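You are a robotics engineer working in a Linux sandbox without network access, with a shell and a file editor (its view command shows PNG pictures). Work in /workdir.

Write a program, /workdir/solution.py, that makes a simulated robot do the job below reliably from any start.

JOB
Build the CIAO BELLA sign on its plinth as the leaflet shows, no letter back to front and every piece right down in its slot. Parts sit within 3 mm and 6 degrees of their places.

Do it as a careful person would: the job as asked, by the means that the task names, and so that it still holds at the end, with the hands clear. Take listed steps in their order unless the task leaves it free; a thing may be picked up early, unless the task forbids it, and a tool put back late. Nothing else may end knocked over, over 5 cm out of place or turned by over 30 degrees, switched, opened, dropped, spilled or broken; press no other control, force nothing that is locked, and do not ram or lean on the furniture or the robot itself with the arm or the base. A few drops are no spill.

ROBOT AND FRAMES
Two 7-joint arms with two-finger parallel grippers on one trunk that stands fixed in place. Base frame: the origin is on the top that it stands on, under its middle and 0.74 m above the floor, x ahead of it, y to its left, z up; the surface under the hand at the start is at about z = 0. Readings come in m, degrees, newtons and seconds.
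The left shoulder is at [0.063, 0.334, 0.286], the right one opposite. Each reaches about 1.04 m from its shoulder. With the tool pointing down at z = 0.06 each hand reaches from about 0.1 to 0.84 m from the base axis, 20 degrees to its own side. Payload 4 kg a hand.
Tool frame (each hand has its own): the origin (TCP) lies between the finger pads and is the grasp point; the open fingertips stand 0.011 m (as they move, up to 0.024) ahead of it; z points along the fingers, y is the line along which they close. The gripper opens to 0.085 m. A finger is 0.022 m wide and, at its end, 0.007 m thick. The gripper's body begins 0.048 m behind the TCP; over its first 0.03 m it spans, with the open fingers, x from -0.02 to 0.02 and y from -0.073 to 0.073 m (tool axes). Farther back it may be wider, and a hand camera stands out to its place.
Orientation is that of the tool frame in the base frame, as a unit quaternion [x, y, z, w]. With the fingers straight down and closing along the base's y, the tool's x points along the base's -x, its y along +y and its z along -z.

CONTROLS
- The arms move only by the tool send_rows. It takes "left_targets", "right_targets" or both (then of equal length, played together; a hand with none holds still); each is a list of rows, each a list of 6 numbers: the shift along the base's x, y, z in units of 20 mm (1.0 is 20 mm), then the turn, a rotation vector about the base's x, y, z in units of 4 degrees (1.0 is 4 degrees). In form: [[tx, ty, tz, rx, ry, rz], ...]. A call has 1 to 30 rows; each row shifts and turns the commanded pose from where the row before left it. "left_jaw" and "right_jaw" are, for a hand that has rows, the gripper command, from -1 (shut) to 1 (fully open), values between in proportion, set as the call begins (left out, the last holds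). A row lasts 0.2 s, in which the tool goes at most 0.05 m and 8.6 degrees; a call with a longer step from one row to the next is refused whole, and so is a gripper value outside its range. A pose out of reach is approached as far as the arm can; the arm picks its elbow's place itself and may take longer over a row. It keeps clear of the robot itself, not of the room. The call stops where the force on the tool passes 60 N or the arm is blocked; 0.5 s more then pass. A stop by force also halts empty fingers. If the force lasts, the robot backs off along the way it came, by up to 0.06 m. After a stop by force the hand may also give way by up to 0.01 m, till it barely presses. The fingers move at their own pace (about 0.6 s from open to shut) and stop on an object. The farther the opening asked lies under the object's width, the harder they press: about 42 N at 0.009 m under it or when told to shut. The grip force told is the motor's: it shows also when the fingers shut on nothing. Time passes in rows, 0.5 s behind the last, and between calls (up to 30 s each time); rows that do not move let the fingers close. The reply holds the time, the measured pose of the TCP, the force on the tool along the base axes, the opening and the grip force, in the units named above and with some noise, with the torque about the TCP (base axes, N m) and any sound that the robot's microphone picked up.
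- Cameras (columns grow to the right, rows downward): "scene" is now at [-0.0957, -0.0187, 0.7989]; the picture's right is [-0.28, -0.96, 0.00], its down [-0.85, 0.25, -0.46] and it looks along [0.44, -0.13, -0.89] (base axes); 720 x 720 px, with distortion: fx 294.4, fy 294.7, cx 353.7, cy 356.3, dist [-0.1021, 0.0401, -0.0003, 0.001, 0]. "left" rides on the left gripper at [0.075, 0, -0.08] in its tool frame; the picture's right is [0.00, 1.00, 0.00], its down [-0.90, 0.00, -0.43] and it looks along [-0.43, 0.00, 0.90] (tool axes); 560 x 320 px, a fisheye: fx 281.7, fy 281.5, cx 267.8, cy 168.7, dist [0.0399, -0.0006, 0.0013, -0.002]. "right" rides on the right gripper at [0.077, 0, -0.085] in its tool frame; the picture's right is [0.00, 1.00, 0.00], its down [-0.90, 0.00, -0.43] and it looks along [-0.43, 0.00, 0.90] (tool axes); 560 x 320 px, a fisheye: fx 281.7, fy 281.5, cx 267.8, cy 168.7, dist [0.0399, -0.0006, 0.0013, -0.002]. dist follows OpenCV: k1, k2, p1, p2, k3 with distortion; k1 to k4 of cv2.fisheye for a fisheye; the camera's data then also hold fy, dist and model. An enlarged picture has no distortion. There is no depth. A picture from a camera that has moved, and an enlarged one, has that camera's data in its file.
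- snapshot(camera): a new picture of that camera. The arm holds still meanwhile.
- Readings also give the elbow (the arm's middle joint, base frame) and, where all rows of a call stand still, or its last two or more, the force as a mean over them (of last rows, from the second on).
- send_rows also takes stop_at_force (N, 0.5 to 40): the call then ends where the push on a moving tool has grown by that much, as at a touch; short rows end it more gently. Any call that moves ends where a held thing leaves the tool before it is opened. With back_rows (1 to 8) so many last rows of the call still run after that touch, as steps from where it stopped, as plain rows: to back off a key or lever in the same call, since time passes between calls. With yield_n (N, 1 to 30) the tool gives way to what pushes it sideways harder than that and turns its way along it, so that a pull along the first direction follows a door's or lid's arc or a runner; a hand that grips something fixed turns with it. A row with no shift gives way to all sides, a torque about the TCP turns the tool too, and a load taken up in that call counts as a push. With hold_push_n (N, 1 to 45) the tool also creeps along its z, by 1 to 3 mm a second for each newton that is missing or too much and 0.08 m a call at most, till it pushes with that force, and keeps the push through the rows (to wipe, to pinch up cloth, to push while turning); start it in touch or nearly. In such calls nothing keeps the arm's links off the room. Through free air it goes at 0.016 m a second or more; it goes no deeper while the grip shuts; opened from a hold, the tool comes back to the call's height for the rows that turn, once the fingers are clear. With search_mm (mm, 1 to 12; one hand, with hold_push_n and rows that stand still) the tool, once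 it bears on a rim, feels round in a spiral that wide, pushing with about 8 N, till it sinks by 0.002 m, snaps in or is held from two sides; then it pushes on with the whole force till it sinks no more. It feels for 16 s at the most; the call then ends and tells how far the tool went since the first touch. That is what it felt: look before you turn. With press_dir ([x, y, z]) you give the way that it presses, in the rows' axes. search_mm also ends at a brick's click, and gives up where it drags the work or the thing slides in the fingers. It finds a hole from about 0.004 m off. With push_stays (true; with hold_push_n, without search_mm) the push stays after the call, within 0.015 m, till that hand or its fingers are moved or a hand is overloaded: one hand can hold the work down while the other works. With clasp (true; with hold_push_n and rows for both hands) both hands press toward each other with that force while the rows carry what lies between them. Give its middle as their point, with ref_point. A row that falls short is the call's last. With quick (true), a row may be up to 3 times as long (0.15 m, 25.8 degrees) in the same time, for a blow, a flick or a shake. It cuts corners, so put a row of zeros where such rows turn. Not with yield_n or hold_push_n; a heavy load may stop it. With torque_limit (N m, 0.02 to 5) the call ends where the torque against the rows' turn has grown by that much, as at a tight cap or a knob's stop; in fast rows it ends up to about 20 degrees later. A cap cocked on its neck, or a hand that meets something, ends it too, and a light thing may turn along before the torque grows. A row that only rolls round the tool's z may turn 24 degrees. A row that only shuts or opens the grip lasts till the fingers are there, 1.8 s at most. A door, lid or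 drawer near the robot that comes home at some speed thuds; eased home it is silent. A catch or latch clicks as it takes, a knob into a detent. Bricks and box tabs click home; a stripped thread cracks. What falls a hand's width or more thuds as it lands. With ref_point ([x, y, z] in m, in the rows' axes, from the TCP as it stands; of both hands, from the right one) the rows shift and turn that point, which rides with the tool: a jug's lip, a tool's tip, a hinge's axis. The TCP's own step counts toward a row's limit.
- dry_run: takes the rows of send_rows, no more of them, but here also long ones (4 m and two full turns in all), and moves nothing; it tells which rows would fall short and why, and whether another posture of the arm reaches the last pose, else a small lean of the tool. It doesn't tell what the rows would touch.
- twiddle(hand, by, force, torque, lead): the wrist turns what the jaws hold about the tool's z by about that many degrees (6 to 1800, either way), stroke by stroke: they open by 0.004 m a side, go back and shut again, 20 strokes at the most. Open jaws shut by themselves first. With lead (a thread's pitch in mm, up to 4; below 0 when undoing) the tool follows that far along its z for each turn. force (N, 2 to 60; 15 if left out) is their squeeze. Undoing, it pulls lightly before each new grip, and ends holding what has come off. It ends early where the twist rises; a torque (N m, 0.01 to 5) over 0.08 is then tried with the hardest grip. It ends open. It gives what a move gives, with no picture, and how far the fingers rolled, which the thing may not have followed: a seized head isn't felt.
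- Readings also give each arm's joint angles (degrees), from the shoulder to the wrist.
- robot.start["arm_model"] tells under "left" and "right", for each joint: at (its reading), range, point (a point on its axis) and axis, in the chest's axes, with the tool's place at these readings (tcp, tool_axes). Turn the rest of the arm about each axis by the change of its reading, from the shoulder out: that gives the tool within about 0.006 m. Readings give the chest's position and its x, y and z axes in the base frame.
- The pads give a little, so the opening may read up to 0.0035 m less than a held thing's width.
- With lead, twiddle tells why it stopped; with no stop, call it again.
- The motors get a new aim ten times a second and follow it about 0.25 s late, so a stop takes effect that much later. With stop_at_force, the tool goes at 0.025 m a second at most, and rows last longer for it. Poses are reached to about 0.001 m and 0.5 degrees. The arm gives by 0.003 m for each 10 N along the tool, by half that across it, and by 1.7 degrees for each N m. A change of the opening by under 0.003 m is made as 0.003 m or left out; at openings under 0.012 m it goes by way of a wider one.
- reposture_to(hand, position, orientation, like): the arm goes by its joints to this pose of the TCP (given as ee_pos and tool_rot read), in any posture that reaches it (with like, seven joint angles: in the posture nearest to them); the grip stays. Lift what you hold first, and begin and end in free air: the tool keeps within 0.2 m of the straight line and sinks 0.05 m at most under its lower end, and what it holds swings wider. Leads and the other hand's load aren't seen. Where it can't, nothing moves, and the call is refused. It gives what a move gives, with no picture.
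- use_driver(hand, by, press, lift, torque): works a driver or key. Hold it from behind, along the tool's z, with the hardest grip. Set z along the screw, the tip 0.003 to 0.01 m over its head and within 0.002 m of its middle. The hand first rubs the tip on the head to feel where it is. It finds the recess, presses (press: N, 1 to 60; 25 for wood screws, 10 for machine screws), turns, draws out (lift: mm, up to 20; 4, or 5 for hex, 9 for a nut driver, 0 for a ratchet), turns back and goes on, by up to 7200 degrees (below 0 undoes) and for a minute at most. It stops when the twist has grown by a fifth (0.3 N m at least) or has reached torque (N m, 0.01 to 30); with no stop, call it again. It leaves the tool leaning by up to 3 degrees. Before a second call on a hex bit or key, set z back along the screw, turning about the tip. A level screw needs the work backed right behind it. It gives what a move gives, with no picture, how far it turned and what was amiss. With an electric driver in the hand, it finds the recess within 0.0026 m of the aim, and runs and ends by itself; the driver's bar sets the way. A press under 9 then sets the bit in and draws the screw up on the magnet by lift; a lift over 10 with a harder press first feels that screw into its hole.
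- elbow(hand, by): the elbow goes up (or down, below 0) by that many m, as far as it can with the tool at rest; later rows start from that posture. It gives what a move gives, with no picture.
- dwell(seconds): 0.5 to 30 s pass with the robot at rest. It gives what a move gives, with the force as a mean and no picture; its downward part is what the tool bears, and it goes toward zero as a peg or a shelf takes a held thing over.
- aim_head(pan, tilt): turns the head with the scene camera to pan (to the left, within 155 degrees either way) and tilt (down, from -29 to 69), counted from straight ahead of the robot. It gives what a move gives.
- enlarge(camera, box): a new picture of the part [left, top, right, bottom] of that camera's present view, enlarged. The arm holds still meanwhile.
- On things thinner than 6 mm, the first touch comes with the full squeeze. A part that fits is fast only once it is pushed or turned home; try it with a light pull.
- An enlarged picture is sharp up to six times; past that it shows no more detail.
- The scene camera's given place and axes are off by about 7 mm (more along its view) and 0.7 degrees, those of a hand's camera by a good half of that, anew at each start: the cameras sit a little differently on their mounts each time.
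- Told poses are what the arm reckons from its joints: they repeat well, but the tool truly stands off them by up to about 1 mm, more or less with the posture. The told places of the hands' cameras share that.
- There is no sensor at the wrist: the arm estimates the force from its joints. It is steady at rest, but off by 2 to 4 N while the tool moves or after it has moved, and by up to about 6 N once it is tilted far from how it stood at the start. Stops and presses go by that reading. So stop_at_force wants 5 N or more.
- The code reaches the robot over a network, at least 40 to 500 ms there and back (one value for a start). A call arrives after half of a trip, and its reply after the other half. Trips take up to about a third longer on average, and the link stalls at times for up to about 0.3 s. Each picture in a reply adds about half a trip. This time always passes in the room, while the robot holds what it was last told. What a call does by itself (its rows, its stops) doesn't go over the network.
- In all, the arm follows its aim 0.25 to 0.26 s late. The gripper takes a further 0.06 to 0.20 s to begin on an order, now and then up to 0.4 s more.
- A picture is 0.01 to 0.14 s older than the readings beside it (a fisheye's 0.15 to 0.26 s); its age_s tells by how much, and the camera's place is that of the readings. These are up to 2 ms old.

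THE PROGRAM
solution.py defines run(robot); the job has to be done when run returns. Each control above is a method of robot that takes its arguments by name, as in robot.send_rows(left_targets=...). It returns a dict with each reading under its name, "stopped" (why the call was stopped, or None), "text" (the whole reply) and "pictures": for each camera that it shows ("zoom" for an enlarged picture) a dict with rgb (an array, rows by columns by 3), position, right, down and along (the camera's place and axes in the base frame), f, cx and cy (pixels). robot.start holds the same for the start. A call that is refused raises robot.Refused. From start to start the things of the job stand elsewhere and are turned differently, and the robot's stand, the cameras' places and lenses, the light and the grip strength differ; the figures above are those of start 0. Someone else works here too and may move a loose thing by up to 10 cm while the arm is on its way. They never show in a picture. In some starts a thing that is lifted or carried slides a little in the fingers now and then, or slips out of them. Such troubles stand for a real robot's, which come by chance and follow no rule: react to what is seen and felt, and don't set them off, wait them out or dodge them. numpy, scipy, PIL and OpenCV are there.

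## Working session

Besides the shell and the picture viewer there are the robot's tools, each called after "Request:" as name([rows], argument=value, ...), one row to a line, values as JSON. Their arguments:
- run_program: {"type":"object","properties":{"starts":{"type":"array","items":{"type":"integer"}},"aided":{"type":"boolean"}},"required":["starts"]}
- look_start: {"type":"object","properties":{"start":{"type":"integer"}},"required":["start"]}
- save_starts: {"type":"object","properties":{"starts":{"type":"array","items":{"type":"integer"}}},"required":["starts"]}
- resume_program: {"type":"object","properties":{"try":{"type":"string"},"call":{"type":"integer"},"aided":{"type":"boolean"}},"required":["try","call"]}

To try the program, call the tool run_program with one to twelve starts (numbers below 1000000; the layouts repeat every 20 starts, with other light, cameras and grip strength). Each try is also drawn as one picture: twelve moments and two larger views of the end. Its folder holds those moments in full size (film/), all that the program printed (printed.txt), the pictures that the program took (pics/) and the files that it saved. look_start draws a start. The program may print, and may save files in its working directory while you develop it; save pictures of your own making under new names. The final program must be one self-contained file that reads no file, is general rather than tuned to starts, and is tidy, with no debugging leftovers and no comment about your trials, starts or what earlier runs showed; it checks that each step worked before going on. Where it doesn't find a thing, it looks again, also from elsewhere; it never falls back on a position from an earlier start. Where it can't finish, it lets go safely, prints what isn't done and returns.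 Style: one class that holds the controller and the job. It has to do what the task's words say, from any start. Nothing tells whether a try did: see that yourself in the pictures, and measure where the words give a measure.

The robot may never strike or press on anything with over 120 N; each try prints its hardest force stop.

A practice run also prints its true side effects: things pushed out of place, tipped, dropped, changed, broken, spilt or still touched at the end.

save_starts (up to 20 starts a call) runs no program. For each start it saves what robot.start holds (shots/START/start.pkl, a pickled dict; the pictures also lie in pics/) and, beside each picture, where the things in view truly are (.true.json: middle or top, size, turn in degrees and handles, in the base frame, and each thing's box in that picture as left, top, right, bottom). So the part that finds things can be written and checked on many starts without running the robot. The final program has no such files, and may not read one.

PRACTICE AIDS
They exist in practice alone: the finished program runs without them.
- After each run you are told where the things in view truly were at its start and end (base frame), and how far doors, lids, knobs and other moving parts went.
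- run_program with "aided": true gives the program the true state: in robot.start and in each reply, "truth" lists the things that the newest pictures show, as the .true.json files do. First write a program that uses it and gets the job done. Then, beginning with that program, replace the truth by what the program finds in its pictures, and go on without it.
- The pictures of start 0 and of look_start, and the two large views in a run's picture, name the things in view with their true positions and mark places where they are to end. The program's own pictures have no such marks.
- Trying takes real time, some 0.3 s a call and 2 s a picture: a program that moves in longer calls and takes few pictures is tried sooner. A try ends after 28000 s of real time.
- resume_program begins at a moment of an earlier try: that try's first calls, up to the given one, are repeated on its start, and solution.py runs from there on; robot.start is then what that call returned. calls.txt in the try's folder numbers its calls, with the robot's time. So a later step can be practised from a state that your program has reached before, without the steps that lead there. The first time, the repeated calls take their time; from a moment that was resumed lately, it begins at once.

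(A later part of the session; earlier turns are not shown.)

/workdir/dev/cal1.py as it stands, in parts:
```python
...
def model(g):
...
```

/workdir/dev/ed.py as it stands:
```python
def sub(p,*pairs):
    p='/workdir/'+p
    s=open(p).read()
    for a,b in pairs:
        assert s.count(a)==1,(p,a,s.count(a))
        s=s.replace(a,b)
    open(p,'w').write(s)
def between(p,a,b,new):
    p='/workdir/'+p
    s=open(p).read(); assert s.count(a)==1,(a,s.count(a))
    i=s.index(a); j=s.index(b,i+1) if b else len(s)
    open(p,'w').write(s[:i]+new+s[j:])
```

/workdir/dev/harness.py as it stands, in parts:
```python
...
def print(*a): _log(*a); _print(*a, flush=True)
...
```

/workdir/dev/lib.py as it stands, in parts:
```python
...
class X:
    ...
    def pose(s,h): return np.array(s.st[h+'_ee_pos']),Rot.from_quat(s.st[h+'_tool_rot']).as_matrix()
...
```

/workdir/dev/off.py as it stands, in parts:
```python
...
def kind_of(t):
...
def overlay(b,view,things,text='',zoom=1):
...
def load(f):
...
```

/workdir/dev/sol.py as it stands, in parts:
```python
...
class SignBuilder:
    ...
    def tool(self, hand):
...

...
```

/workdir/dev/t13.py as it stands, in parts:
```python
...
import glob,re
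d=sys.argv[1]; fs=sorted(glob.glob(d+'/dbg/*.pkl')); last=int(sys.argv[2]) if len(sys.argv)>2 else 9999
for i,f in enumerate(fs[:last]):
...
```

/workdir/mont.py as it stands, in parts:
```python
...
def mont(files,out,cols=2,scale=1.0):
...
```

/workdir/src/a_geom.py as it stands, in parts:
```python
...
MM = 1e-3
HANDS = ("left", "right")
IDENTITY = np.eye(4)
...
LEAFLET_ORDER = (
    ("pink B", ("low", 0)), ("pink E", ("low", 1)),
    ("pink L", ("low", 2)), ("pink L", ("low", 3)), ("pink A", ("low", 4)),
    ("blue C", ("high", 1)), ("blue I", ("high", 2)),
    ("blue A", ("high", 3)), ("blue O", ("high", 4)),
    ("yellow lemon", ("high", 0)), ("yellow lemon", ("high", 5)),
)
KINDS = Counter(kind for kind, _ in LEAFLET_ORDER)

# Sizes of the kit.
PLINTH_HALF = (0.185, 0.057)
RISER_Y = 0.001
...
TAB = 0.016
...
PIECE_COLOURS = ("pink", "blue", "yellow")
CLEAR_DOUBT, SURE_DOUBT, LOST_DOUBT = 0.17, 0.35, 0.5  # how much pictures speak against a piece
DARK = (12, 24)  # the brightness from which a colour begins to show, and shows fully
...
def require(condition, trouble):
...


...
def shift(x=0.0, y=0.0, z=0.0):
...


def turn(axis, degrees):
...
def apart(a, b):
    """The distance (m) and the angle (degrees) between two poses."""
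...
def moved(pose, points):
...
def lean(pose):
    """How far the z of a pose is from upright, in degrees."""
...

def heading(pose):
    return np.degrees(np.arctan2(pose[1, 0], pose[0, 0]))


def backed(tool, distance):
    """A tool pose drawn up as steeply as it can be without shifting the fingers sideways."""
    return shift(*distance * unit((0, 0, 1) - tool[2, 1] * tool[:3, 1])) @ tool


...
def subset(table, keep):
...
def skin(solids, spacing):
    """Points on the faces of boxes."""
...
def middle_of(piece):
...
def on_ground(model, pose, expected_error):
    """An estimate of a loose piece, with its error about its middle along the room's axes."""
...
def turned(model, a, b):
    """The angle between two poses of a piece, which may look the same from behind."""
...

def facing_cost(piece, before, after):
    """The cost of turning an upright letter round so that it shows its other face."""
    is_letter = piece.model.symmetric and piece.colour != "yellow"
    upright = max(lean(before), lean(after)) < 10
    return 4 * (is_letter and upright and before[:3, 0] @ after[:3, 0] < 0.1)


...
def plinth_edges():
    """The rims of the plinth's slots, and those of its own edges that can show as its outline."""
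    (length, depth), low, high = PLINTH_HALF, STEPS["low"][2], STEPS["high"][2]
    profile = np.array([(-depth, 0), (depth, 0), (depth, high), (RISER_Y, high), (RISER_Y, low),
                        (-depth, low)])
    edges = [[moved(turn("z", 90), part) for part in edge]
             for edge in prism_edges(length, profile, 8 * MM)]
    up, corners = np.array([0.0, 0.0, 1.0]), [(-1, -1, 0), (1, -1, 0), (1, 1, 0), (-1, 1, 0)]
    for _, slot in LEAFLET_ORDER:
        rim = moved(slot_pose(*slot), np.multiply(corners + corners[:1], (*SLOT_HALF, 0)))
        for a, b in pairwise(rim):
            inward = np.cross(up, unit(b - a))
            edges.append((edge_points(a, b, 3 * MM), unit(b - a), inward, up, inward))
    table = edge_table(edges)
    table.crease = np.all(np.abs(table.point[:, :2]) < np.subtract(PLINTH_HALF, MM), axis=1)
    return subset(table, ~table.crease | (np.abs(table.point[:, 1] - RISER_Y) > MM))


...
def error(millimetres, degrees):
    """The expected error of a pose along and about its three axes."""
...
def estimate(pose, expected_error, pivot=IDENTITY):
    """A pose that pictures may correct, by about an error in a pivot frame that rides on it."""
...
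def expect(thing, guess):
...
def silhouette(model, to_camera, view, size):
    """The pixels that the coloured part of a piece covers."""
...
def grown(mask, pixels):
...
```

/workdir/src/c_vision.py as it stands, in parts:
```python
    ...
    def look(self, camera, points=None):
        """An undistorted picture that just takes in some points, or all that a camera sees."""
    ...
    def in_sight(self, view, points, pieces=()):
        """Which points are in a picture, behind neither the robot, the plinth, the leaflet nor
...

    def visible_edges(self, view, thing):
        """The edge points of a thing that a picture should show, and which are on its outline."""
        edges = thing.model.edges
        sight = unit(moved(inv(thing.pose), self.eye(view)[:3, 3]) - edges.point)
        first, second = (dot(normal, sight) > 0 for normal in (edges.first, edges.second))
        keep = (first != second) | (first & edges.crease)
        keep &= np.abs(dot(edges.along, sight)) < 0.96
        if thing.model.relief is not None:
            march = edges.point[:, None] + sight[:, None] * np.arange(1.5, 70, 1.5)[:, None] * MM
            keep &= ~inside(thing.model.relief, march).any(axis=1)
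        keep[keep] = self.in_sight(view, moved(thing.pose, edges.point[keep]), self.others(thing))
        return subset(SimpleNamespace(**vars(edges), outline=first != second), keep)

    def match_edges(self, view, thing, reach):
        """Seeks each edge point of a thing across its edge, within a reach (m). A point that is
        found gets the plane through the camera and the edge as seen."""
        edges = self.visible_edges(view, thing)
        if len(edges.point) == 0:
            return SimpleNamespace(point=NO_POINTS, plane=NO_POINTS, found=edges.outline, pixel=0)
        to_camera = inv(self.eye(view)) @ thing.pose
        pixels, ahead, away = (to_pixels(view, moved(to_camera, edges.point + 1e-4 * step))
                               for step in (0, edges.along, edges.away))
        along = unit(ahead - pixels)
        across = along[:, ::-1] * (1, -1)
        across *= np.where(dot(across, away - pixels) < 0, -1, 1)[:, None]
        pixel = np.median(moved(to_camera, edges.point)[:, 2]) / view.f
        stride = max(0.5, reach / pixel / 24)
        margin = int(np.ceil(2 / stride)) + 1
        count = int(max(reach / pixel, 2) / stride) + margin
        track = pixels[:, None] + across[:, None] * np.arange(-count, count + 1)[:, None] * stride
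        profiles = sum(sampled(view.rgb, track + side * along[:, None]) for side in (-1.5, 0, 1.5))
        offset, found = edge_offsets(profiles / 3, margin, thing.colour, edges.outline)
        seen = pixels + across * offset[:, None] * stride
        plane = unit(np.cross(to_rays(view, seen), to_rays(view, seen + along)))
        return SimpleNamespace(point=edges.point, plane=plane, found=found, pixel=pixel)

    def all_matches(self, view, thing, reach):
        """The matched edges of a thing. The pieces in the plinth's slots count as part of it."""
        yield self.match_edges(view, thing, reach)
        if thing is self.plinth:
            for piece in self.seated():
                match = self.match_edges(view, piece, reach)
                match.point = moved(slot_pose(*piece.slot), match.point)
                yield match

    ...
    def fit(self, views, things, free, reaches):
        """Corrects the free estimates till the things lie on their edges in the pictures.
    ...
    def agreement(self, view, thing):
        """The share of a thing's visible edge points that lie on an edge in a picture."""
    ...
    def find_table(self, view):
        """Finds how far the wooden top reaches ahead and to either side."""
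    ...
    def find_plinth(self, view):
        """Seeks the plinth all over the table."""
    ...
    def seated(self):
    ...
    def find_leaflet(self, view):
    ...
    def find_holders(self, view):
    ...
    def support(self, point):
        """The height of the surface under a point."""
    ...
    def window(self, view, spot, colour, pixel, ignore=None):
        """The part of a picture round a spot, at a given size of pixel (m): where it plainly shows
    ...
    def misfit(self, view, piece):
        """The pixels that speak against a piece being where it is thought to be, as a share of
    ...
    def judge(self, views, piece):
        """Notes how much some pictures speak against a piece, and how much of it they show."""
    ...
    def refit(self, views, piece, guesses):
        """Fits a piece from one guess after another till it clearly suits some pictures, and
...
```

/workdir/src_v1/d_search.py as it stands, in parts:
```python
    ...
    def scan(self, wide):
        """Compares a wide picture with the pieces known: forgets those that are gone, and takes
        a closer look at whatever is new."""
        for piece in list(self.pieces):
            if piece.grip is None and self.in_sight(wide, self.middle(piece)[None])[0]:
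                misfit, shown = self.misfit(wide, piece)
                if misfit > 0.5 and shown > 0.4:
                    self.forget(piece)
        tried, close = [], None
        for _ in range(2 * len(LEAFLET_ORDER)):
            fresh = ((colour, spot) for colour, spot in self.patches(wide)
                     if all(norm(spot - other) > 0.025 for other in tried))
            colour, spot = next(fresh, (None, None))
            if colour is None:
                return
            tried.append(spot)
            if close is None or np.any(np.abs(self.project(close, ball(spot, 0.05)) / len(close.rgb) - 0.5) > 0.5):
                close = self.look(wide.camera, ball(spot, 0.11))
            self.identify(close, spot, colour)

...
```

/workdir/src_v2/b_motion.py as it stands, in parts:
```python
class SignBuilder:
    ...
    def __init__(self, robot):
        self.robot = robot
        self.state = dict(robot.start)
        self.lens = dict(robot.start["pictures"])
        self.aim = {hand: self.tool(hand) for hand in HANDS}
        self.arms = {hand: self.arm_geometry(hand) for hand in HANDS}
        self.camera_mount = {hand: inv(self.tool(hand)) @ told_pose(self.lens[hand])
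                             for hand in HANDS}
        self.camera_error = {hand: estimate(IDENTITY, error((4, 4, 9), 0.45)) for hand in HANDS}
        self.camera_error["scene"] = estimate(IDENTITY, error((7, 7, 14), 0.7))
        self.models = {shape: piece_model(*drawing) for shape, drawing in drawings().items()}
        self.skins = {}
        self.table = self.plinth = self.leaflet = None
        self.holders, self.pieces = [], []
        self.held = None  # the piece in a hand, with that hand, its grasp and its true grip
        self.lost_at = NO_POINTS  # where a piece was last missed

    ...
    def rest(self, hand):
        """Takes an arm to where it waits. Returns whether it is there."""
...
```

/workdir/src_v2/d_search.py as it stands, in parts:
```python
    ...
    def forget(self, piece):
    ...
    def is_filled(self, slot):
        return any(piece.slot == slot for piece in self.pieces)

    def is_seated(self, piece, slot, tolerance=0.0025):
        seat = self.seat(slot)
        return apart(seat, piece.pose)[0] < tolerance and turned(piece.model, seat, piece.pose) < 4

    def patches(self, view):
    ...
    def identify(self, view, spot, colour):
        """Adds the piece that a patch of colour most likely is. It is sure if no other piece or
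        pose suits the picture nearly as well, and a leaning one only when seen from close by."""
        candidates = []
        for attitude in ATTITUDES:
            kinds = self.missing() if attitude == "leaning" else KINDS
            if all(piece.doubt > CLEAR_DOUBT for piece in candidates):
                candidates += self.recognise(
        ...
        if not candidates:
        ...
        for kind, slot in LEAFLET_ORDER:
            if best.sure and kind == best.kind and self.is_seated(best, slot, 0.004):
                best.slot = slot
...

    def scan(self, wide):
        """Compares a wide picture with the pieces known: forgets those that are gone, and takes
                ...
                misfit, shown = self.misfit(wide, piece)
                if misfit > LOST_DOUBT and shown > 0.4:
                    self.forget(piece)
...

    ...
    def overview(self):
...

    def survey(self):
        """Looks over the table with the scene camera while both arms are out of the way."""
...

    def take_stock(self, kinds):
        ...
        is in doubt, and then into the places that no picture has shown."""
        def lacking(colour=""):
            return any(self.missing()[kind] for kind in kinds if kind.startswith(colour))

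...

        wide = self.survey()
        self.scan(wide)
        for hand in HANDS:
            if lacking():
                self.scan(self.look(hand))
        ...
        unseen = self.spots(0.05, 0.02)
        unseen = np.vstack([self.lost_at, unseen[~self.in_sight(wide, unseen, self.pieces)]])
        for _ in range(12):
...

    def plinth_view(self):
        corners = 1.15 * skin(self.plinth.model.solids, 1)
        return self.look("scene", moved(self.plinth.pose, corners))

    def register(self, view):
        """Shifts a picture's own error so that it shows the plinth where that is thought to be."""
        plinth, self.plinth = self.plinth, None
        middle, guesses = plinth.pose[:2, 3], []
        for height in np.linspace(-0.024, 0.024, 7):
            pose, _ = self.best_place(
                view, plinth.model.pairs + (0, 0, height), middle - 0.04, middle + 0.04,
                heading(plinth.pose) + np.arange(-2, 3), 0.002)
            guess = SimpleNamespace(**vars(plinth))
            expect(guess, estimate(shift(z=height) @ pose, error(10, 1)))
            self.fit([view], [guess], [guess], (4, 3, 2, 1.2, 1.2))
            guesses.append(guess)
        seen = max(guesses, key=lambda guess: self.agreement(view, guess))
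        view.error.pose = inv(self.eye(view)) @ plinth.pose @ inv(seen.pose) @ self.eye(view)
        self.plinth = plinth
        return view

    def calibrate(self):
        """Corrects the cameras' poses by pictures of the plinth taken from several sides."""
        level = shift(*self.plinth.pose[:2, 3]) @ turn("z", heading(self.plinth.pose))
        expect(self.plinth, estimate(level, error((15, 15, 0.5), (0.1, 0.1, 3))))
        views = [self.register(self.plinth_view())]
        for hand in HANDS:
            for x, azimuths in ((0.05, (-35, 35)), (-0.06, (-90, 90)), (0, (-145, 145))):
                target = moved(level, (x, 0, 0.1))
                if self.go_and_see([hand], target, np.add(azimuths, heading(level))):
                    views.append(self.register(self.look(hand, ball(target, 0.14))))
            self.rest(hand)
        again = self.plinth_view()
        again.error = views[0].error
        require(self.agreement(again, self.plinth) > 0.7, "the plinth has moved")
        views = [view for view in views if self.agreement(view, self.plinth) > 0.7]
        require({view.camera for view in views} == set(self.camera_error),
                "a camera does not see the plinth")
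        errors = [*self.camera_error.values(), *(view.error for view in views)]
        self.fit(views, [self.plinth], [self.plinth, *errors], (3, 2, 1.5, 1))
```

View /workdir/pics/a.png

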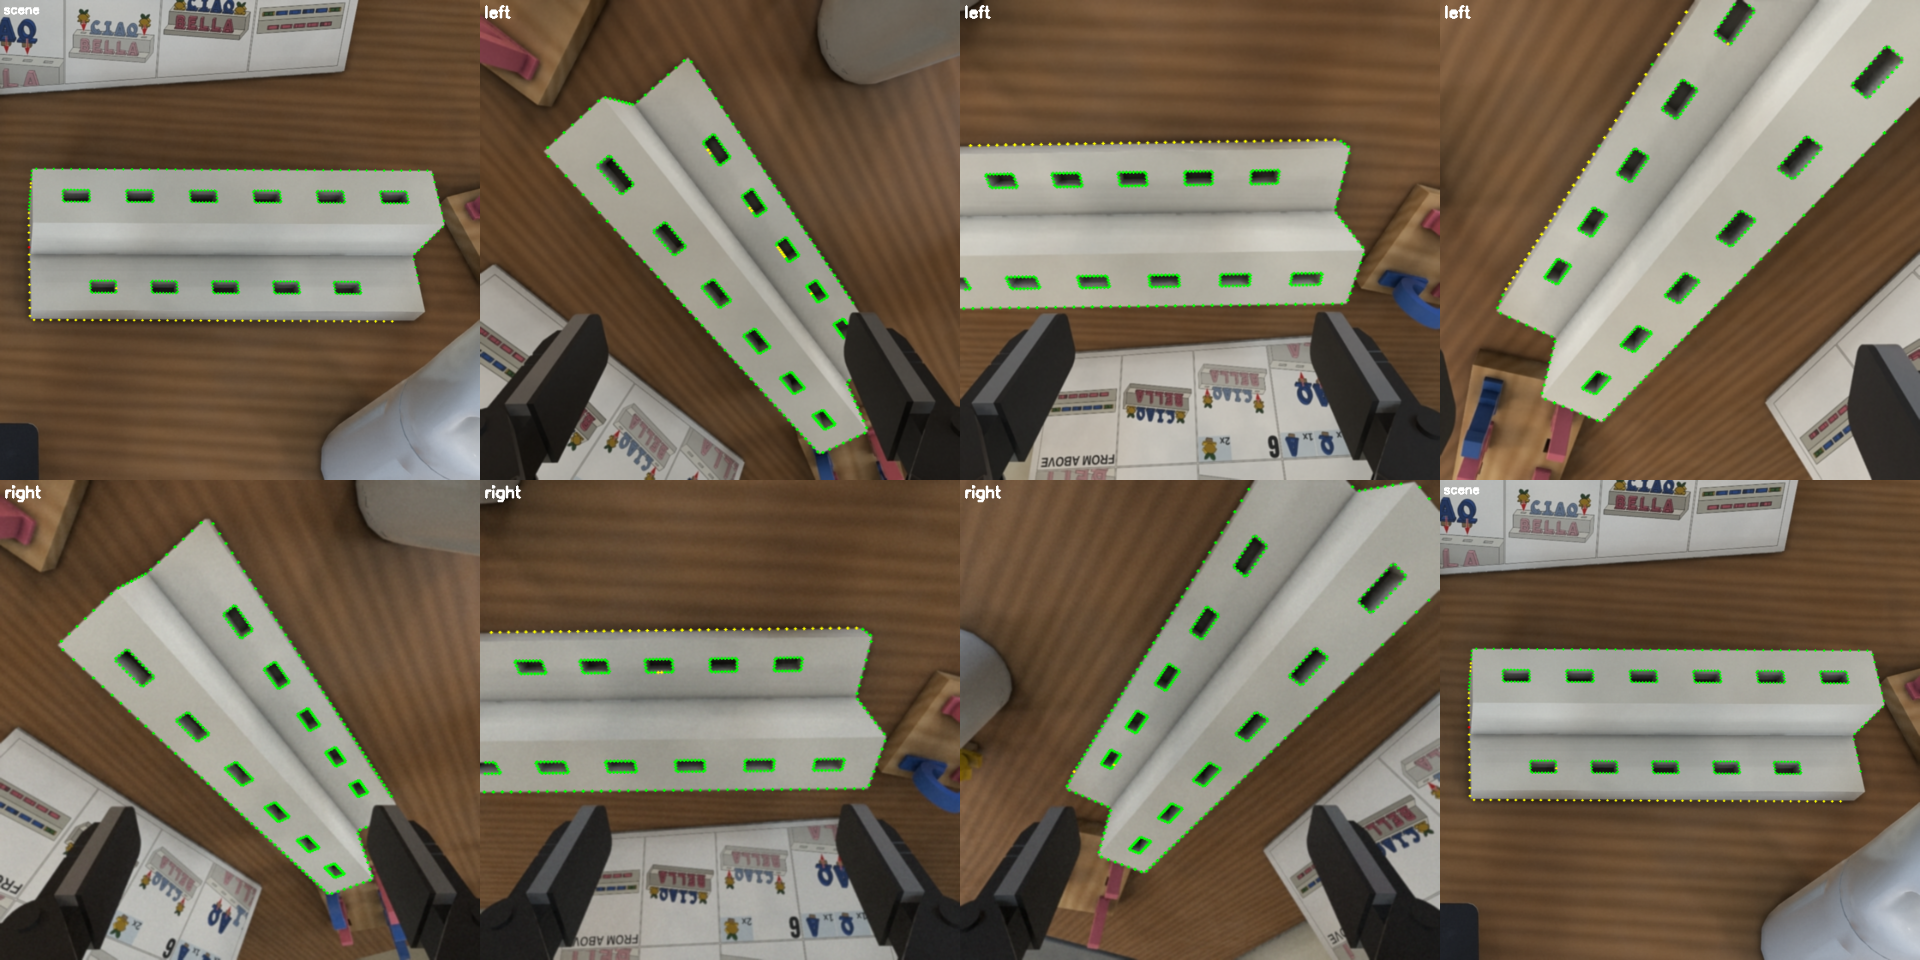

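```bash
cd /workdir/dev; python - <<'E'
from ed import *
sub('src/a_geom.py',
('''    return subset(table, ~table.crease | (np.abs(table.point[:, 1] - RISER_Y) > MM))
''','''    riser = table.crease & (np.abs(table.point[:, 1] - RISER_Y) < MM)
    return subset(table, ~riser & (table.point[:, 2] > MM))
'''),
('''"""The rims of the plinth's slots, and those of its own edges that can show as its outline."""''','''"""The rims of the plinth's slots, and those of its edges that stand out against the table."""'''))
sub('src/c_vision.py',
('''    def visible_edges(self, view, thing):''','''    def visible_edges(self, view, thing, every):'''),
('''        edges = thing.model.edges
''','''        edges = subset(thing.model.edges, np.s_[::every])
'''),
('''    def match_edges(self, view, thing, reach):
        """Seeks each edge point of a thing across its edge, within a reach (m). A point that is
        found gets the plane through the camera and the edge as seen."""
        edges = self.visible_edges(view, thing)
''','''    def match_edges(self, view, thing, reach, every=1):
        """Seeks every so many edge points of a thing across their edge, within a reach (m). A
        point that is found gets the plane through the camera and the edge as seen."""
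        edges = self.visible_edges(view, thing, every)
'''),
("                match = self.match_edges(view, piece, reach)\n","                match = self.match_edges(view, piece, reach, every=5)\n"))
E
cd ..; ./build.sh; python dev/t13.py runs/013_start6 230 | tail -24;  python dev/t13.py runs/013_start12 | tail -42
```

```text
106 ink A True old [-0.8 -0.5 -0.1] new [-1.  -0.4 -0.2] agree [1.   0.93] [104, 166] 1.0s
109 ink A True old [0.7 0.5 1.1] new [0.7 0.5 1.3] agree [0.99 0.86] [69, 157] 0.7s
112 ink A True old [-0.1  0.   0.4] new [-0.1  0.2  0.5] agree [1.   0.87] [28, 142] 0.5s
120 lue C True old [-0.5  1.   0.2] new [-0.6  0.9  0.3] agree [0.82 0.9 ] [147, 294] 0.8s
123 lue C True old [-1.   0.6  0.1] new [-1.3  0.6  0.3] agree [0.8  0.89] [138, 274] 1.1s
126 lue C True old [-0.6  0.8  0.4] new [-0.7  0.7  0.3] agree [0.77 0.89] [123, 249] 1.1s
134 lue I True old [-1.5 -0.3  0.1] new [-2.  -0.3  0.2] agree [0.76 0.86] [180, 359] 1.9s
137 lue I True old [-1.4  0.3 -0.7] new [-2.1  0.2 -0.1] agree [0.78 0.86] [167, 335] 2.0s
140 lue I True old [-1.3 -0.1 -0.3] new [-1.9 -0.1 -0.1] agree [0.76 0.85] [148, 299] 1.1s
148 lue A True old [-0.9 -0.2 -0.1] new [-1.1 -0.1  0.2] agree [0.78 0.85] [167, 337] 1.7s
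151 lue A True old [-0.9 -0.9 -0.7] new [-1.4 -1.  -0.5] agree [0.72 0.84] [145, 339] 1.2s
154 lue A True old [-0.8  0.  -0.8] new [-1.5 -0.1 -0.1] agree [0.82 0.83] [129, 301] 1.6s
162 lue O True old [ 0.4 -1.9  0.7] new [ 0.4 -1.9  0.5] agree [0.82 0.9 ] [130, 253] 1.9s
165 lue O True old [-1.1  0.1 -0.6] new [-1.2  0.  -0.7] agree [0.81 0.89] [120, 265] 1.3s
168 lue O True old [-1.3 -0.  -0.8] new [-1.9  0.  -1. ] agree [0.8  0.88] [116, 265] 1.4s
171 lue O True old [-1.3 -0.1 -0.4] new [-1.2 -0.1 -0.4] agree [0.78 0.85] [97, 247] 1.3s
181 lemon True old [-0.8 -0.1 -0.4] new [-1.1 -0.2 -0.2] agree [0.78 0.81] [134, 241] 1.6s
184 lemon True old [-1.1  0.1  0. ] new [-1.3 -0.1  0.2] agree [0.75 0.8 ] [103, 226] 1.2s
187 lemon True old [-0.8 -0.1 -0.3] new [-0.8 -0.2 -0.5] agree [0.81 0.79] [77, 199] 1.3s
204 lemon True old [-2.  -2.   1.1] new [-1.5 -1.9 -0.3] agree [0.9 0.9] [134, 176] 1.0s
skipped
211 lemon True old [-0.9 -1.   0.3] new [-0.7 -0.9 -0.2] agree [0.89 0.92] [124, 170] 1.9s
214 lemon True old [-1.2 -0.6 -0.1] new [-1.3 -0.6 -0.5] agree [0.84 0.89] [94, 183] 1.2s
217 lemon True old [-1.4 -0.2 -0.1] new [-1.1  0.  -0.7] agree [0.82 0.88] [74, 173] 1.4s
039 ink B True old [-0.9  0.5  2.1] new [-1.   0.5  2.3] agree [0.99 0.99] [122, 155] 0.6s
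042 ink B True old [0.1 0.1 0.1] new [-0.   0.1  0.1] agree [0.96 1.  ] [79, 144] 0.3s
045 ink B True old [ 0.3 -0.  -0.2] new [ 0.3 -0.  -0.2] agree [0.68 1.  ] [17, 119] 0.4s
053 ink E True old [-0.2 -0.3  0.1] new [-0.2 -0.4  0.1] agree [0.98 0.98] [126, 231] 0.4s
056 ink E True old [ 0.3 -0.4  0.4] new [ 0.6 -0.5  0.5] agree [0.99 0.97] [86, 166] 0.4s
059 ink E True old [-0.3 -0.5 -0.4] new [-0.2 -0.5 -0.5] agree [1.   0.97] [33, 132] 0.7s
067 ink L True old [ 0.2 -0.   0.5] new [ 0.3 -0.   0.6] agree [1.   0.95] [133, 257] 0.5s
070 ink L True old [ 0.1 -0.2  0.5] new [ 0.2 -0.2  0.7] agree [1.   0.92] [91, 195] 0.4s
073 ink L True old [-0.2 -0.2 -0.1] new [-0.1 -0.2 -0.3] agree [1.   0.94] [35, 165] 0.5s
081 ink L True old [ 0.  -0.2  0.3] new [ 0.  -0.2  0.3] agree [0.98 0.94] [153, 246] 0.5s
084 ink L True old [-0.3 -0.1  0.3] new [-0.1 -0.1  0.3] agree [0.88 0.9 ] [100, 187] 0.9s
087 ink L True old [-0.1 -0.3 -0.2] new [-0.1 -0.3 -0.3] agree [0.95 0.89] [37, 160] 0.7s
095 ink A True old [0.7 0.1 0.3] new [0.8 0.1 0.4] agree [0.98 0.93] [108, 179] 0.6s
098 ink A True old [-1.3 -0.7  0. ] new [-1.3 -0.7 -0. ] agree [0.97 0.9 ] [62, 140] 0.8s
skipped
105 ink A True old [ 0.1 -0.4 -0.5] new [ 0.2 -0.4 -0.6] agree [0.94 0.93] [116, 176] 0.6s
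108 ink A True old [ 0.  -0.4  0. ] new [ 0.1 -0.3  0. ] agree [0.98 0.87] [51, 141] 0.6s
skipped
115 ink A True old [ 0.1 -0.4 -0.5] new [ 0.2 -0.4 -0.6] agree [0.92 0.93] [118, 174] 1.1s
118 ink A True old [ 0.3 -0.   0.1] new [ 0.3 -0.   0.1] agree [0.98 0.91] [55, 141] 0.7s
skipped
134 ink A True old [ 0.5 -0.4  0.3] new [ 0.4 -0.4  0.2] agree [0.98 0.93] [142, 181] 0.9s
137 ink A True old [-0.1 -0.6  0. ] new [-0.2 -0.5 -0. ] agree [1.   0.92] [76, 155] 0.8s
140 ink A True old [-0.2 -0.1 -0.9] new [-0.6 -0.  -0.8] agree [0.52 0.87] [13, 132] 0.9s
148 lue C True old [ 0.2 -0.2  0. ] new [ 0.2 -0.2  0.4] agree [0.79 0.91] [128, 269] 1.0s
151 lue C True old [ 0.  -0.3  0.2] new [ 0.  -0.4  0.5] agree [0.74 0.91] [120, 269] 1.1s
154 lue C True old [0.1 0.1 0.2] new [-0.1  0.   0.2] agree [0.72 0.9 ] [106, 245] 1.0s
162 lue I True old [0.  0.3 0.3] new [0.  0.3 0.4] agree [0.81 0.88] [140, 334] 0.9s
165 lue I True old [ 0.  -0.2  0.7] new [ 0.  -0.1  0.7] agree [0.81 0.89] [124, 328] 1.5s
168 lue I True old [ 0.1 -0.1  0.4] new [0.2 0.  0.1] agree [0.83 0.88] [131, 296] 1.2s
176 lue A True old [-0.1 -0.2 -0.1] new [-0.2 -0.2  0.3] agree [0.77 0.85] [144, 337] 1.7s
179 lue A True old [ 0.1 -0.2  0.3] new [-0.1 -0.3  0.6] agree [0.73 0.84] [132, 329] 1.3s
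182 lue A True old [ 0.4 -0.1 -0.3] new [-0.4 -0.3  0.2] agree [0.81 0.83] [121, 305] 1.8s
190 lue O True old [-0.1 -0.1 -0.1] new [ 0.  -0.1  0. ] agree [0.86 0.86] [104, 286] 1.2s
193 lue O True old [ 0.  -0.   0.2] new [-0.  -0.1  0.5] agree [0.78 0.85] [99, 288] 1.5s
196 lue O True old [0.1 0.1 0.1] new [-0.  -0.   0.3] agree [0.78 0.84] [85, 266] 1.4s
213 lemon True old [ 0.2 -0.1  0. ] new [ 0.3 -0.1  0.1] agree [0.82 0.85] [117, 204] 1.2s
216 lemon True old [ 0.2 -0.2  0.4] new [-0.1 -0.3  0.2] agree [0.78 0.84] [98, 207] 1.2s
219 lemon True old [ 0.  -0.   0.1] new [-0.3 -0.1 -0. ] agree [0.78 0.8 ] [79, 197] 1.0s
236 lemon True old [-0.3 -0.2  0.5] new [-0.4 -0.2  0.6] agree [0.9  0.91] [143, 204] 1.5s
239 lemon True old [-0.1  0.2  0.4] new [-0.2  0.3  0.3] agree [0.84 0.88] [125, 214] 2.0s
242 lemon True old [ 0.2 -0.8  0.2] new [-0.  -0.7 -0.1] agree [0.88 0.88] [101, 186] 1.3s
```

```bash
cd /workdir; cat > dev/t14.py <<'E'
# sightings of loose pieces against truth, with different priors
from off import *
import glob,re
R={}
for d in sys.argv[1:]:
  fs=sorted(glob.glob(d+'/dbg/*.pkl'))[:260]
  for i,f in enumerate(fs):
    if 'loose' in f and 'look' in fs[i-1]:
        b,m=load(f); p=m.piece; v=m.views[0]
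        T=load(fs[i-1])[1].truth
        T=[t for t in T if kind_of(t)==p.kind and norm(np.subtract(t['centre'][:2],p.pose[:2,3]))<.02]
        if not T or lean(m.old)>5 or not any(p is q for q in b.pieces): continue
        t=T[0]; z=max(TAB,b.support(m.old[:3,3])); true=shift(*t['centre'][:2],z)@turn('z',t['yaw'])
        def err(pose):
            e=inv(true)@pose; return np.r_[e[:3,3]*1e3,(heading(e)+90)%180-90,lean(pose)]
        low=b.tool(v.camera)[2,3]<.095
        R.setdefault(('old',low),[]).append(err(p.pose)); o=err(p.pose); od=p.doubt
        sq=shift(*m.old[:2,3],z)@turn('z',heading(m.old))
        for name,e in (('a',error((6,6,.3),(.2,.2,6))),('b',error((6,6,.05),(.05,.05,6)))):
            b.refit([v],p,[on_ground(p.model,sq,e)]); R.setdefault((name,low),[]).append(err(p.pose))
            if np.abs(o).max()>2.2 or p.doubt>.25: print(f[-24:],p.kind,low,name,o.round(1),'%.2f'%od,err(p.pose).round(1),'%.2f'%p.doubt)
for k,v in sorted(R.items()): print(k,len(v),'rms',np.sqrt(np.mean(np.square(v),0)).round(2),'max',np.abs(v).max(0).round(1))
E
python dev/t14.py runs/013_start{1,3,6,12}
```

```text
start1/dbg/090_loose.pkl pink A False a [ 1.9 -0.  -3.   0.3  0.4] 0.06 [ 1.5 -0.2 -0.1  0.4  0.1] 0.06
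start1/dbg/090_loose.pkl pink A False b [ 1.9 -0.  -3.   0.3  0.4] 0.06 [ 1.5 -0.2 -0.   0.3  0. ] 0.06
start1/dbg/092_loose.pkl pink A True a [ 2.   0.  -2.4  0.3  0.4] 0.06 [ 1.6 -0.2 -0.2 -0.3  0. ] 0.09
start1/dbg/092_loose.pkl pink A True b [ 2.   0.  -2.4  0.3  0.4] 0.06 [ 1.6 -0.3 -0.  -0.4  0. ] 0.10
start1/dbg/125_loose.pkl blue C True a [-3.7  0.1  1.  -0.3  3.3] 0.22 [-3.3  0.1  0.  -0.3  0. ] 0.26
start1/dbg/125_loose.pkl blue C True b [-3.7  0.1  1.  -0.3  3.3] 0.22 [-3.3  0.1  0.  -0.3  0. ] 0.26
start1/dbg/139_loose.pkl blue I True a [ 0.2 -0.4 -2.4 -0.1  0.6] 0.40 [-0.9 -0.2 -0.1  0.   0.1] 0.46
start1/dbg/139_loose.pkl blue I True b [ 0.2 -0.4 -2.4 -0.1  0.6] 0.40 [-1.  -0.2 -0.   0.1  0. ] 0.46
start1/dbg/153_loose.pkl blue A True a [ 2.9 -0.2 -0.5  0.9  0.4] 0.35 [ 2.4 -0.6 -0.1  0.2  0.1] 0.38
start1/dbg/153_loose.pkl blue A True b [ 2.9 -0.2 -0.5  0.9  0.4] 0.35 [ 2.6 -0.7 -0.  -0.1  0. ] 0.38
start1/dbg/205_loose.pkl yellow lemon True a [ 1.   0.4  0.5 -0.9  0.5] 0.29 [ 1.1  0.4 -0.  -1.   0.1] 0.29
start1/dbg/205_loose.pkl yellow lemon True b [ 1.   0.4  0.5 -0.9  0.5] 0.29 [ 1.   0.4 -0.  -0.9  0. ] 0.30
start3/dbg/129_loose.pkl blue A False a [ 2.  -0.3 -3.3  0.   0.5] 0.01 [ 1.  -0.5 -0.1 -0.2  0. ] 0.08
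start3/dbg/129_loose.pkl blue A False b [ 2.  -0.3 -3.3  0.   0.5] 0.01 [ 1.1 -0.5 -0.  -0.2  0. ] 0.09
start3/dbg/159_loose.pkl yellow lemon True a [ 2.8 -1.2 -3.8  1.   0.7] 0.35 [ 0.3 -1.1  0.  -0.   0. ] 0.44
start3/dbg/159_loose.pkl yellow lemon True b [ 2.8 -1.2 -3.8  1.   0.7] 0.35 [ 0.3 -1.1  0.   0.   0. ] 0.45
start3/dbg/164_loose.pkl yellow lemon True a [ 2.8 -1.3 -2.1 -0.2  3.2] 0.27 [-0.2 -0.9  0.  -0.1  0. ] 0.33
start3/dbg/164_loose.pkl yellow lemon True b [ 2.8 -1.3 -2.1 -0.2  3.2] 0.27 [-0.3 -0.9  0.  -0.   0. ] 0.35
start6/dbg/069_loose.pkl pink L False a [-0.6  2.4 -0.7 -0.6  0.5] 0.03 [-0.5  2.3 -0.  -0.2  0.2] 0.04
start6/dbg/069_loose.pkl pink L False b [-0.6  2.4 -0.7 -0.6  0.5] 0.03 [-0.5  2.2 -0.  -0.1  0. ] 0.04
start6/dbg/143_loose.pkl blue A False a [ 1.1 -0.4 -3.2  0.4  0.4] 0.04 [-1.  -0.7 -0.1 -0.4  0. ] 0.09
start6/dbg/143_loose.pkl blue A False b [ 1.1 -0.4 -3.2  0.4  0.4] 0.04 [-1.1 -0.7 -0.  -0.5  0. ] 0.10
start6/dbg/178_loose.pkl yellow lemon True a [-0.3  1.8 -0.4 -0.1  0.7] 0.39 [-0.1  1.5 -0.   0.4  0. ] 0.39
start6/dbg/178_loose.pkl yellow lemon True b [-0.3  1.8 -0.4 -0.1  0.7] 0.39 [-0.1  1.5 -0.   0.4  0. ] 0.39
start6/dbg/190_loose.pkl yellow lemon True a [-2.4 -4.  -2.   2.2  0.3] 0.26 [-1.9 -0.5 -0.1  2.6  0. ] 0.30
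start6/dbg/190_loose.pkl yellow lemon True b [-2.4 -4.  -2.   2.2  0.3] 0.26 [-1.9 -0.4 -0.   2.6  0. ] 0.30
tart12/dbg/145_loose.pkl blue C True a [-1.7 -0.1 -1.9  0.8  0.7] 0.20 [-0.9 -0.  -0.1  0.9  0. ] 0.26
tart12/dbg/145_loose.pkl blue C True b [-1.7 -0.1 -1.9  0.8  0.7] 0.20 [-0.8  0.  -0.   0.8  0. ] 0.26
tart12/dbg/171_loose.pkl blue A False a [ 1.8 -0.1 -3.1  0.4  0.3] 0.01 [ 0.8 -0.1 -0.1  0.4  0. ] 0.08
tart12/dbg/171_loose.pkl blue A False b [ 1.8 -0.1 -3.1  0.4  0.3] 0.01 [ 0.9 -0.1 -0.   0.4  0. ] 0.09
tart12/dbg/187_loose.pkl blue O True a [ 3.5 -0.1 -0.7  0.6  4.6] 0.13 [ 2.3 -0.1  0.   0.7  0. ] 0.21
tart12/dbg/187_loose.pkl blue O True b [ 3.5 -0.1 -0.7  0.6  4.6] 0.13 [ 2.3 -0.1  0.   0.8  0. ] 0.22
tart12/dbg/224_loose.pkl yellow lemon True a [ 1.8  0.7 -1.3 -0.8  5.9] 0.29 [-0.6  0.6 -0.1 -0.3  0. ] 0.32
tart12/dbg/224_loose.pkl yellow lemon True b [ 1.8  0.7 -1.3 -0.8  5.9] 0.29 [-0.3  0.6 -0.  -0.3  0. ] 0.36
('a', np.False_) 52 rms [0.81 0.79 0.07 0.37 0.09] max [1.7 2.3 0.2 0.8 0.2]
('a', np.True_) 54 rms [1.   0.77 0.12 0.58 0.07] max [3.3 1.9 0.3 2.6 0.2]
('b', np.False_) 52 rms [0.82 0.76 0.   0.37 0.01] max [1.7 2.2 0.  0.8 0. ]
('b', np.True_) 54 rms [1.02 0.77 0.   0.61 0.  ] max [3.3 1.8 0.  2.6 0. ]
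('old', np.False_) 52 rms [0.98 0.83 1.34 0.49 0.42] max [2.  2.4 3.3 1.4 1.2]
('old', np.True_) 54 rms [1.31 1.   1.2  0.6  1.28] max [3.7 4.  3.8 2.2 5.9]
```

```bash
cd /workdir; cat > dev/t15.py <<'E'
# doubt picture: overlay + misfit masks for dumps
from off import *
ims=[]
for f in sys.argv[1:]:
    b,m=load(f); p=m.piece
    for v in m.views:
        part=b.window(v,middle_of(p),p.colour,.7*MM,p); sh=silhouette(p.model,part.into@p.pose,part,part.size)
        im=np.dstack([(1-part.open)*128,part.colour*255,(part.open-part.colour).clip(0,1)*255*grown(sh,8)]).astype(np.uint8)
        cs,_=cv2.findContours(sh,cv2.RETR_LIST,cv2.CHAIN_APPROX_NONE); cv2.drawContours(im,cs,-1,(255,0,255),1)
        ims+=[cv2.resize(overlay(b,v,[p],'%.2f %.2f ag %.2f'%(*b.misfit(v,p),b.agreement(v,p))),(480,480)),cv2.resize(im,(480,480),interpolation=cv2.INTER_NEAREST)]
mont(ims,'pics/a.png',4,1)
E
python dev/t15.py runs/013_start1/dbg/{139,153,125}_loose.pkl runs/013_start3/dbg/159_loose.pkl runs/013_start6/dbg/178_loose.pkl runs/013_start12/dbg/224_loose.pkl
```

```text
(no output)
```

View /workdir/pics/a.png

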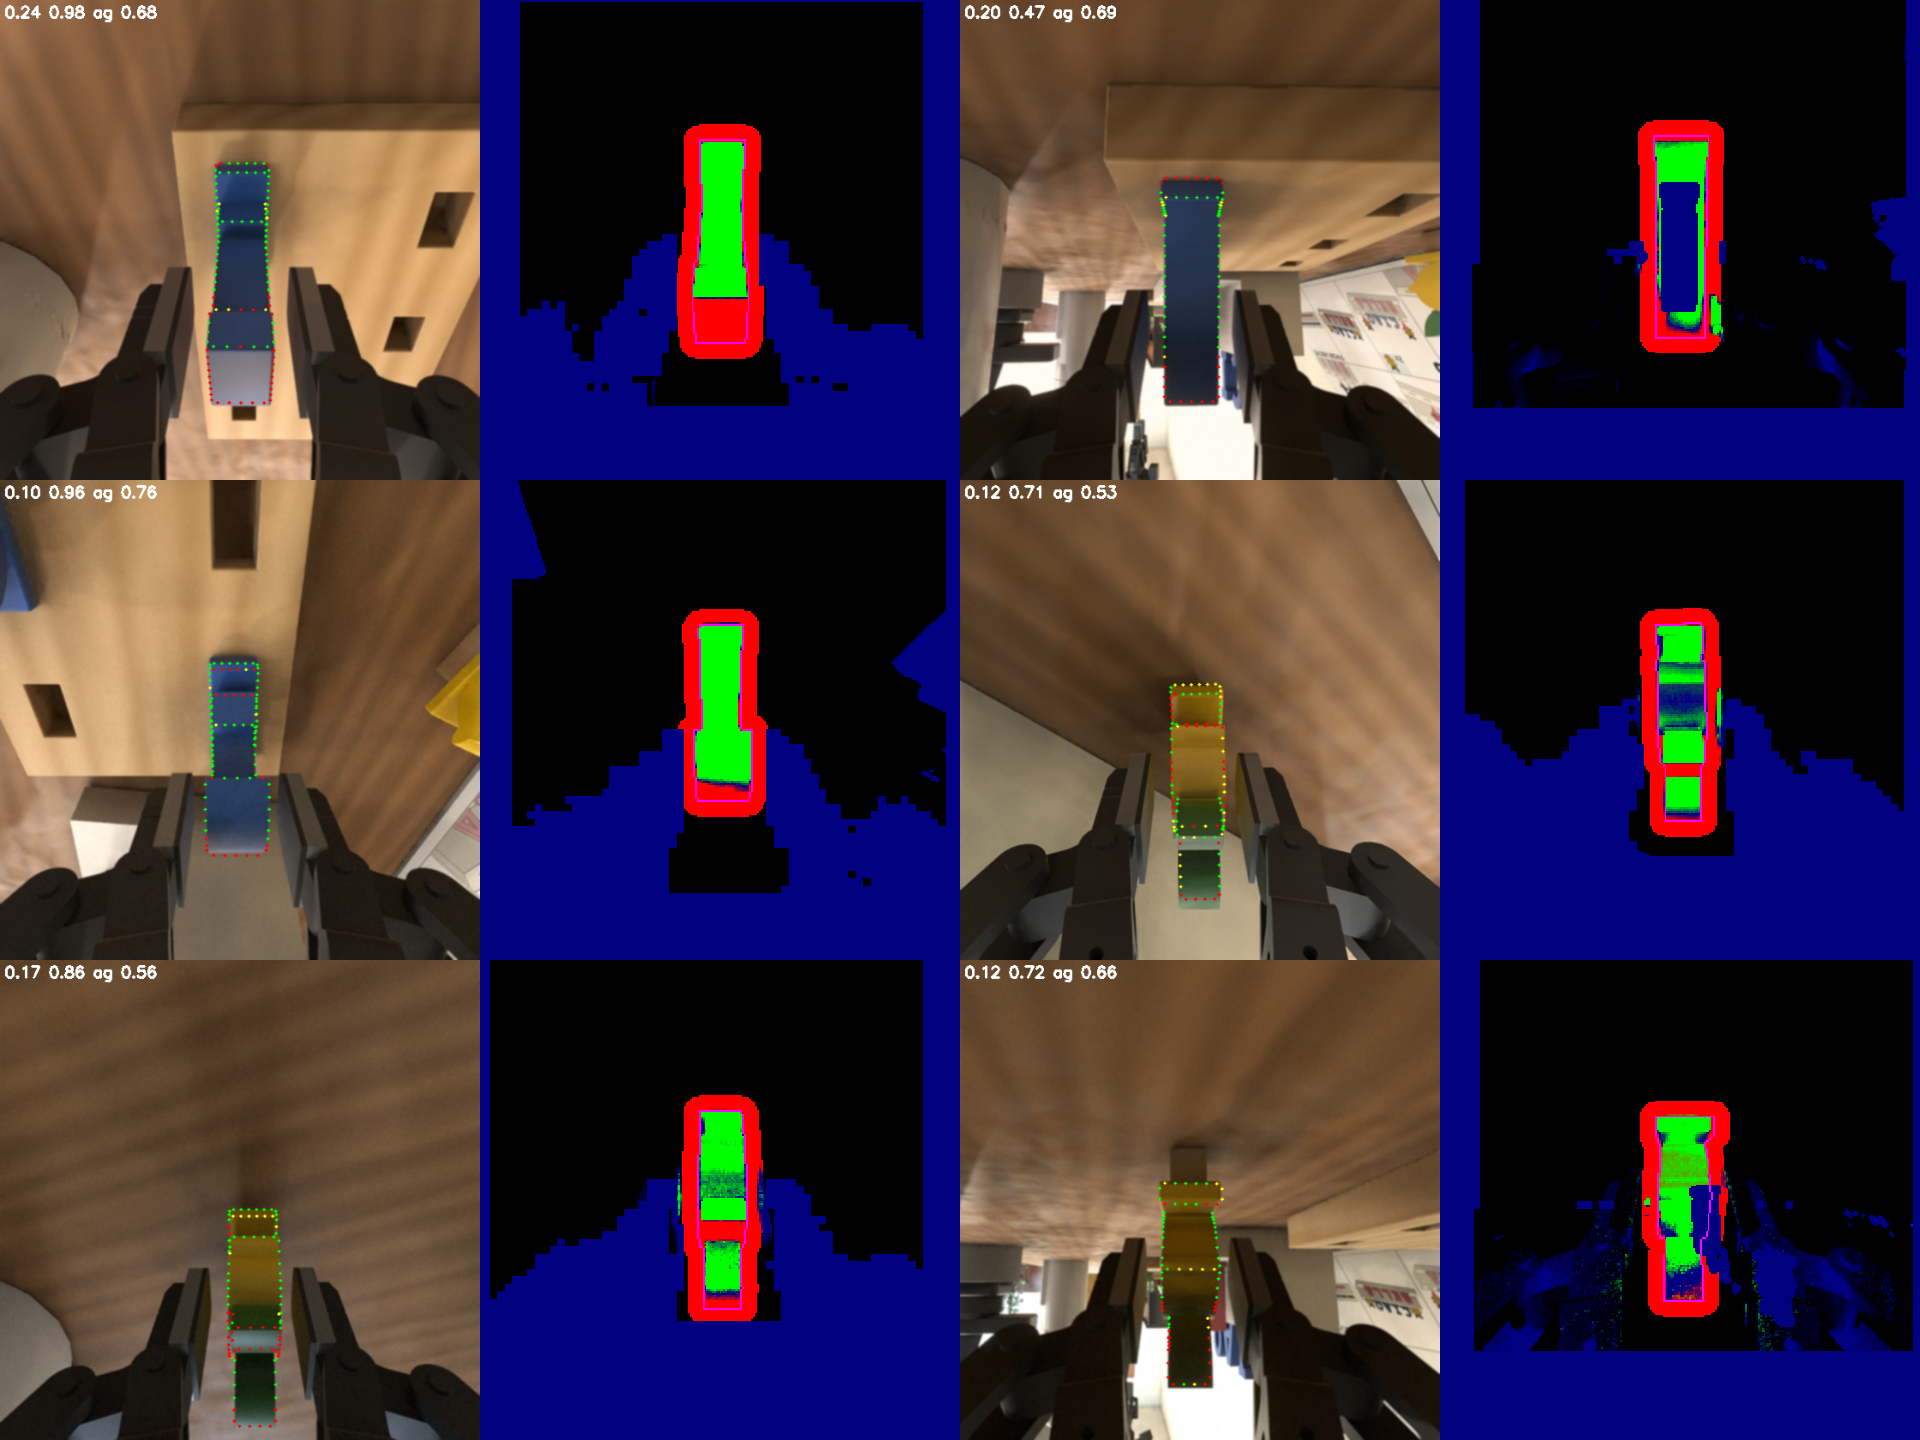

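```bash
cd /workdir/dev; python - <<'E'
from ed import *
sub('src/a_geom.py',
("CLEAR_DOUBT, SURE_DOUBT, LOST_DOUBT = 0.17, 0.35, 0.5  # how much pictures speak against a piece",
 "CLEAR_DOUBT, SURE_DOUBT, LOST_DOUBT = 0.17, 0.35, 0.65  # how much pictures speak against a piece"),
('''KINDS = Counter(kind for kind, _ in LEAFLET_ORDER)
''','''KINDS = Counter(kind for kind, _ in LEAFLET_ORDER)
PATIENCE = 14  # how many tries a slot gets; one that goes wrong counts double
'''),
('''def heading(pose):
    return np.degrees(np.arctan2(pose[1, 0], pose[0, 0]))
''','''def heading(pose):
    return np.degrees(np.arctan2(pose[1, 0], pose[0, 0]))


def squared(pose, height=0.0):
    """A pose set exactly upright at a height."""
    return shift(*pose[:2, 3], height) @ turn("z", heading(pose))
'''))
sub('src/d_search.py',
('''    def is_seated(self, piece, slot, tolerance=0.0025):
        seat = self.seat(slot)
        return apart(seat, piece.pose)[0] < tolerance and turned(piece.model, seat, piece.pose) < 4
''','''    def is_seated(self, piece, slot, tolerance=0.0045):
        seat = self.seat(slot)
        return apart(seat, piece.pose)[0] < tolerance and turned(piece.model, seat, piece.pose) < 5
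'''),
("        return any(piece.slot == slot for piece in self.pieces)","        return any(piece.slot == slot for piece in self.pieces)"),
("self.is_seated(best, slot, 0.004)","self.is_seated(best, slot)"),
("                if misfit > LOST_DOUBT and shown > 0.4:","                if misfit > 0.5 and shown > 0.4:"),
('''        level = shift(*self.plinth.pose[:2, 3]) @ turn("z", heading(self.plinth.pose))
''','''        level = squared(self.plinth.pose)
'''))
between('src/d_search.py','    def survey(self):','        def lacking(colour=""):','''    def plinth_view(self):
        corners = 1.15 * skin(self.plinth.model.solids, 1)
        return self.look("scene", moved(self.plinth.pose, corners))

    def shows_plinth(self, view):
        """Whether the plinth is about where a picture shows it, which is then shifted to suit."""
        expect(view.error, estimate(IDENTITY, error(2, 0.1)))
        self.fit([view], [self.plinth], [view.error], (4, 3, 2))
        return self.agreement(view, self.plinth) > 0.62

    def survey(self):
        """Looks over the table with the scene camera while both arms are out of the way. Returns
        a close picture of the plinth."""
        require(all([self.rest(hand) for hand in HANDS]), "an arm could not get out of the way")
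        if self.table is None:
            self.find_table(self.look("scene"))
        self.wide = self.overview()
        close = self.plinth and self.plinth_view()
        if not (close and self.shows_plinth(close)):
            close = self.find_plinth(self.wide)
        self.find_leaflet(self.wide)
        self.find_holders(self.wide)
        return close

    def take_stock(self):
        """Finds what has moved or is new, and counts as loose what is not right down."""
        close = self.survey()
        for piece in self.seated():
            self.judge([close], piece)
            if piece.doubt > CLEAR_DOUBT and piece.shown > 0.5:
                slot, piece.slot = piece.slot, None
                self.refit([close], piece, raised_guesses(piece.pose))
                if piece.doubt > LOST_DOUBT:
                    self.forget(piece)
                elif self.is_seated(piece, slot, 0.003):
                    piece.slot = slot
        self.scan(self.wide)

    def seek(self, kinds):
        """While a piece of some kinds lacks, the hands look at whatever is in doubt, and then
        into the places that no picture has shown."""
''')
sub('src/d_search.py',
('''        wide = self.survey()
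        self.scan(wide)
        for hand in HANDS:
            if lacking():''','''        for hand in HANDS:
            if lacking():'''),
("unseen[~self.in_sight(wide, unseen, self.pieces)]","unseen[~self.in_sight(self.wide, unseen, self.pieces)]"),
('''    def plinth_view(self):
        corners = 1.15 * skin(self.plinth.model.solids, 1)
        return self.look("scene", moved(self.plinth.pose, corners))

    def register''','''    def register'''))
sub('src/a_geom.py',
("        self.table = self.plinth = self.leaflet = None\n","        self.wide = None  # the latest picture of the whole table\n        self.table = self.plinth = self.leaflet = None\n") if False else
('''def facing_cost(''','''def raised_guesses(seat):
    """Estimates of a piece in a slot: right down, and ever higher."""
    yield estimate(seat, error(0.1, 0.2))
    for height in (0.004, 0.01, TAB):
        yield estimate(seat @ shift(z=height), error((0.5, 0.5, 3), (1, 2, 1)))


def facing_cost('''))
E
grep -n "self.table = self.plinth" ../src/*.py; tail -22 ../src/a_geom.py; head -5 ../src/b_motion.py
```

```text
../src/b_motion.py:18:        self.table = self.plinth = self.leaflet = None

def raised(points, eye, height):
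    """Points drawn toward the eye till they are not under a height."""
    share = np.clip((height - points[..., 2:]) / (eye[2] - points[..., 2:]), 0, 1)
    return points + share * (eye - points)


def silhouette(model, to_camera, view, size):
    """The pixels that the coloured part of a piece covers."""
    image = np.zeros((size, size), np.uint8)
    for half, loops in model.prisms:
        faces = [[np.rint(16 * to_pixels(view, moved(to_camera, np.insert(loop, 1, y, axis=1))))
                  .astype(np.int32) for loop in loops] for y in (-half, half)]
        cv2.fillPoly(image, faces[0], 1, shift=4)
        for front, back in zip(*faces):
            for wall in np.stack([front, np.roll(front, 1, 0), np.roll(back, 1, 0), back], axis=1):
                cv2.fillConvexPoly(image, wall, 1, shift=4)
    return image


def grown(mask, pixels):
    return cv2.dilate(mask, cv2.getStructuringElement(cv2.MORPH_ELLIPSE, (2 * pixels + 1,) * 2))


class SignBuilder:
    """The controller of the two arms and the job that they do."""
```

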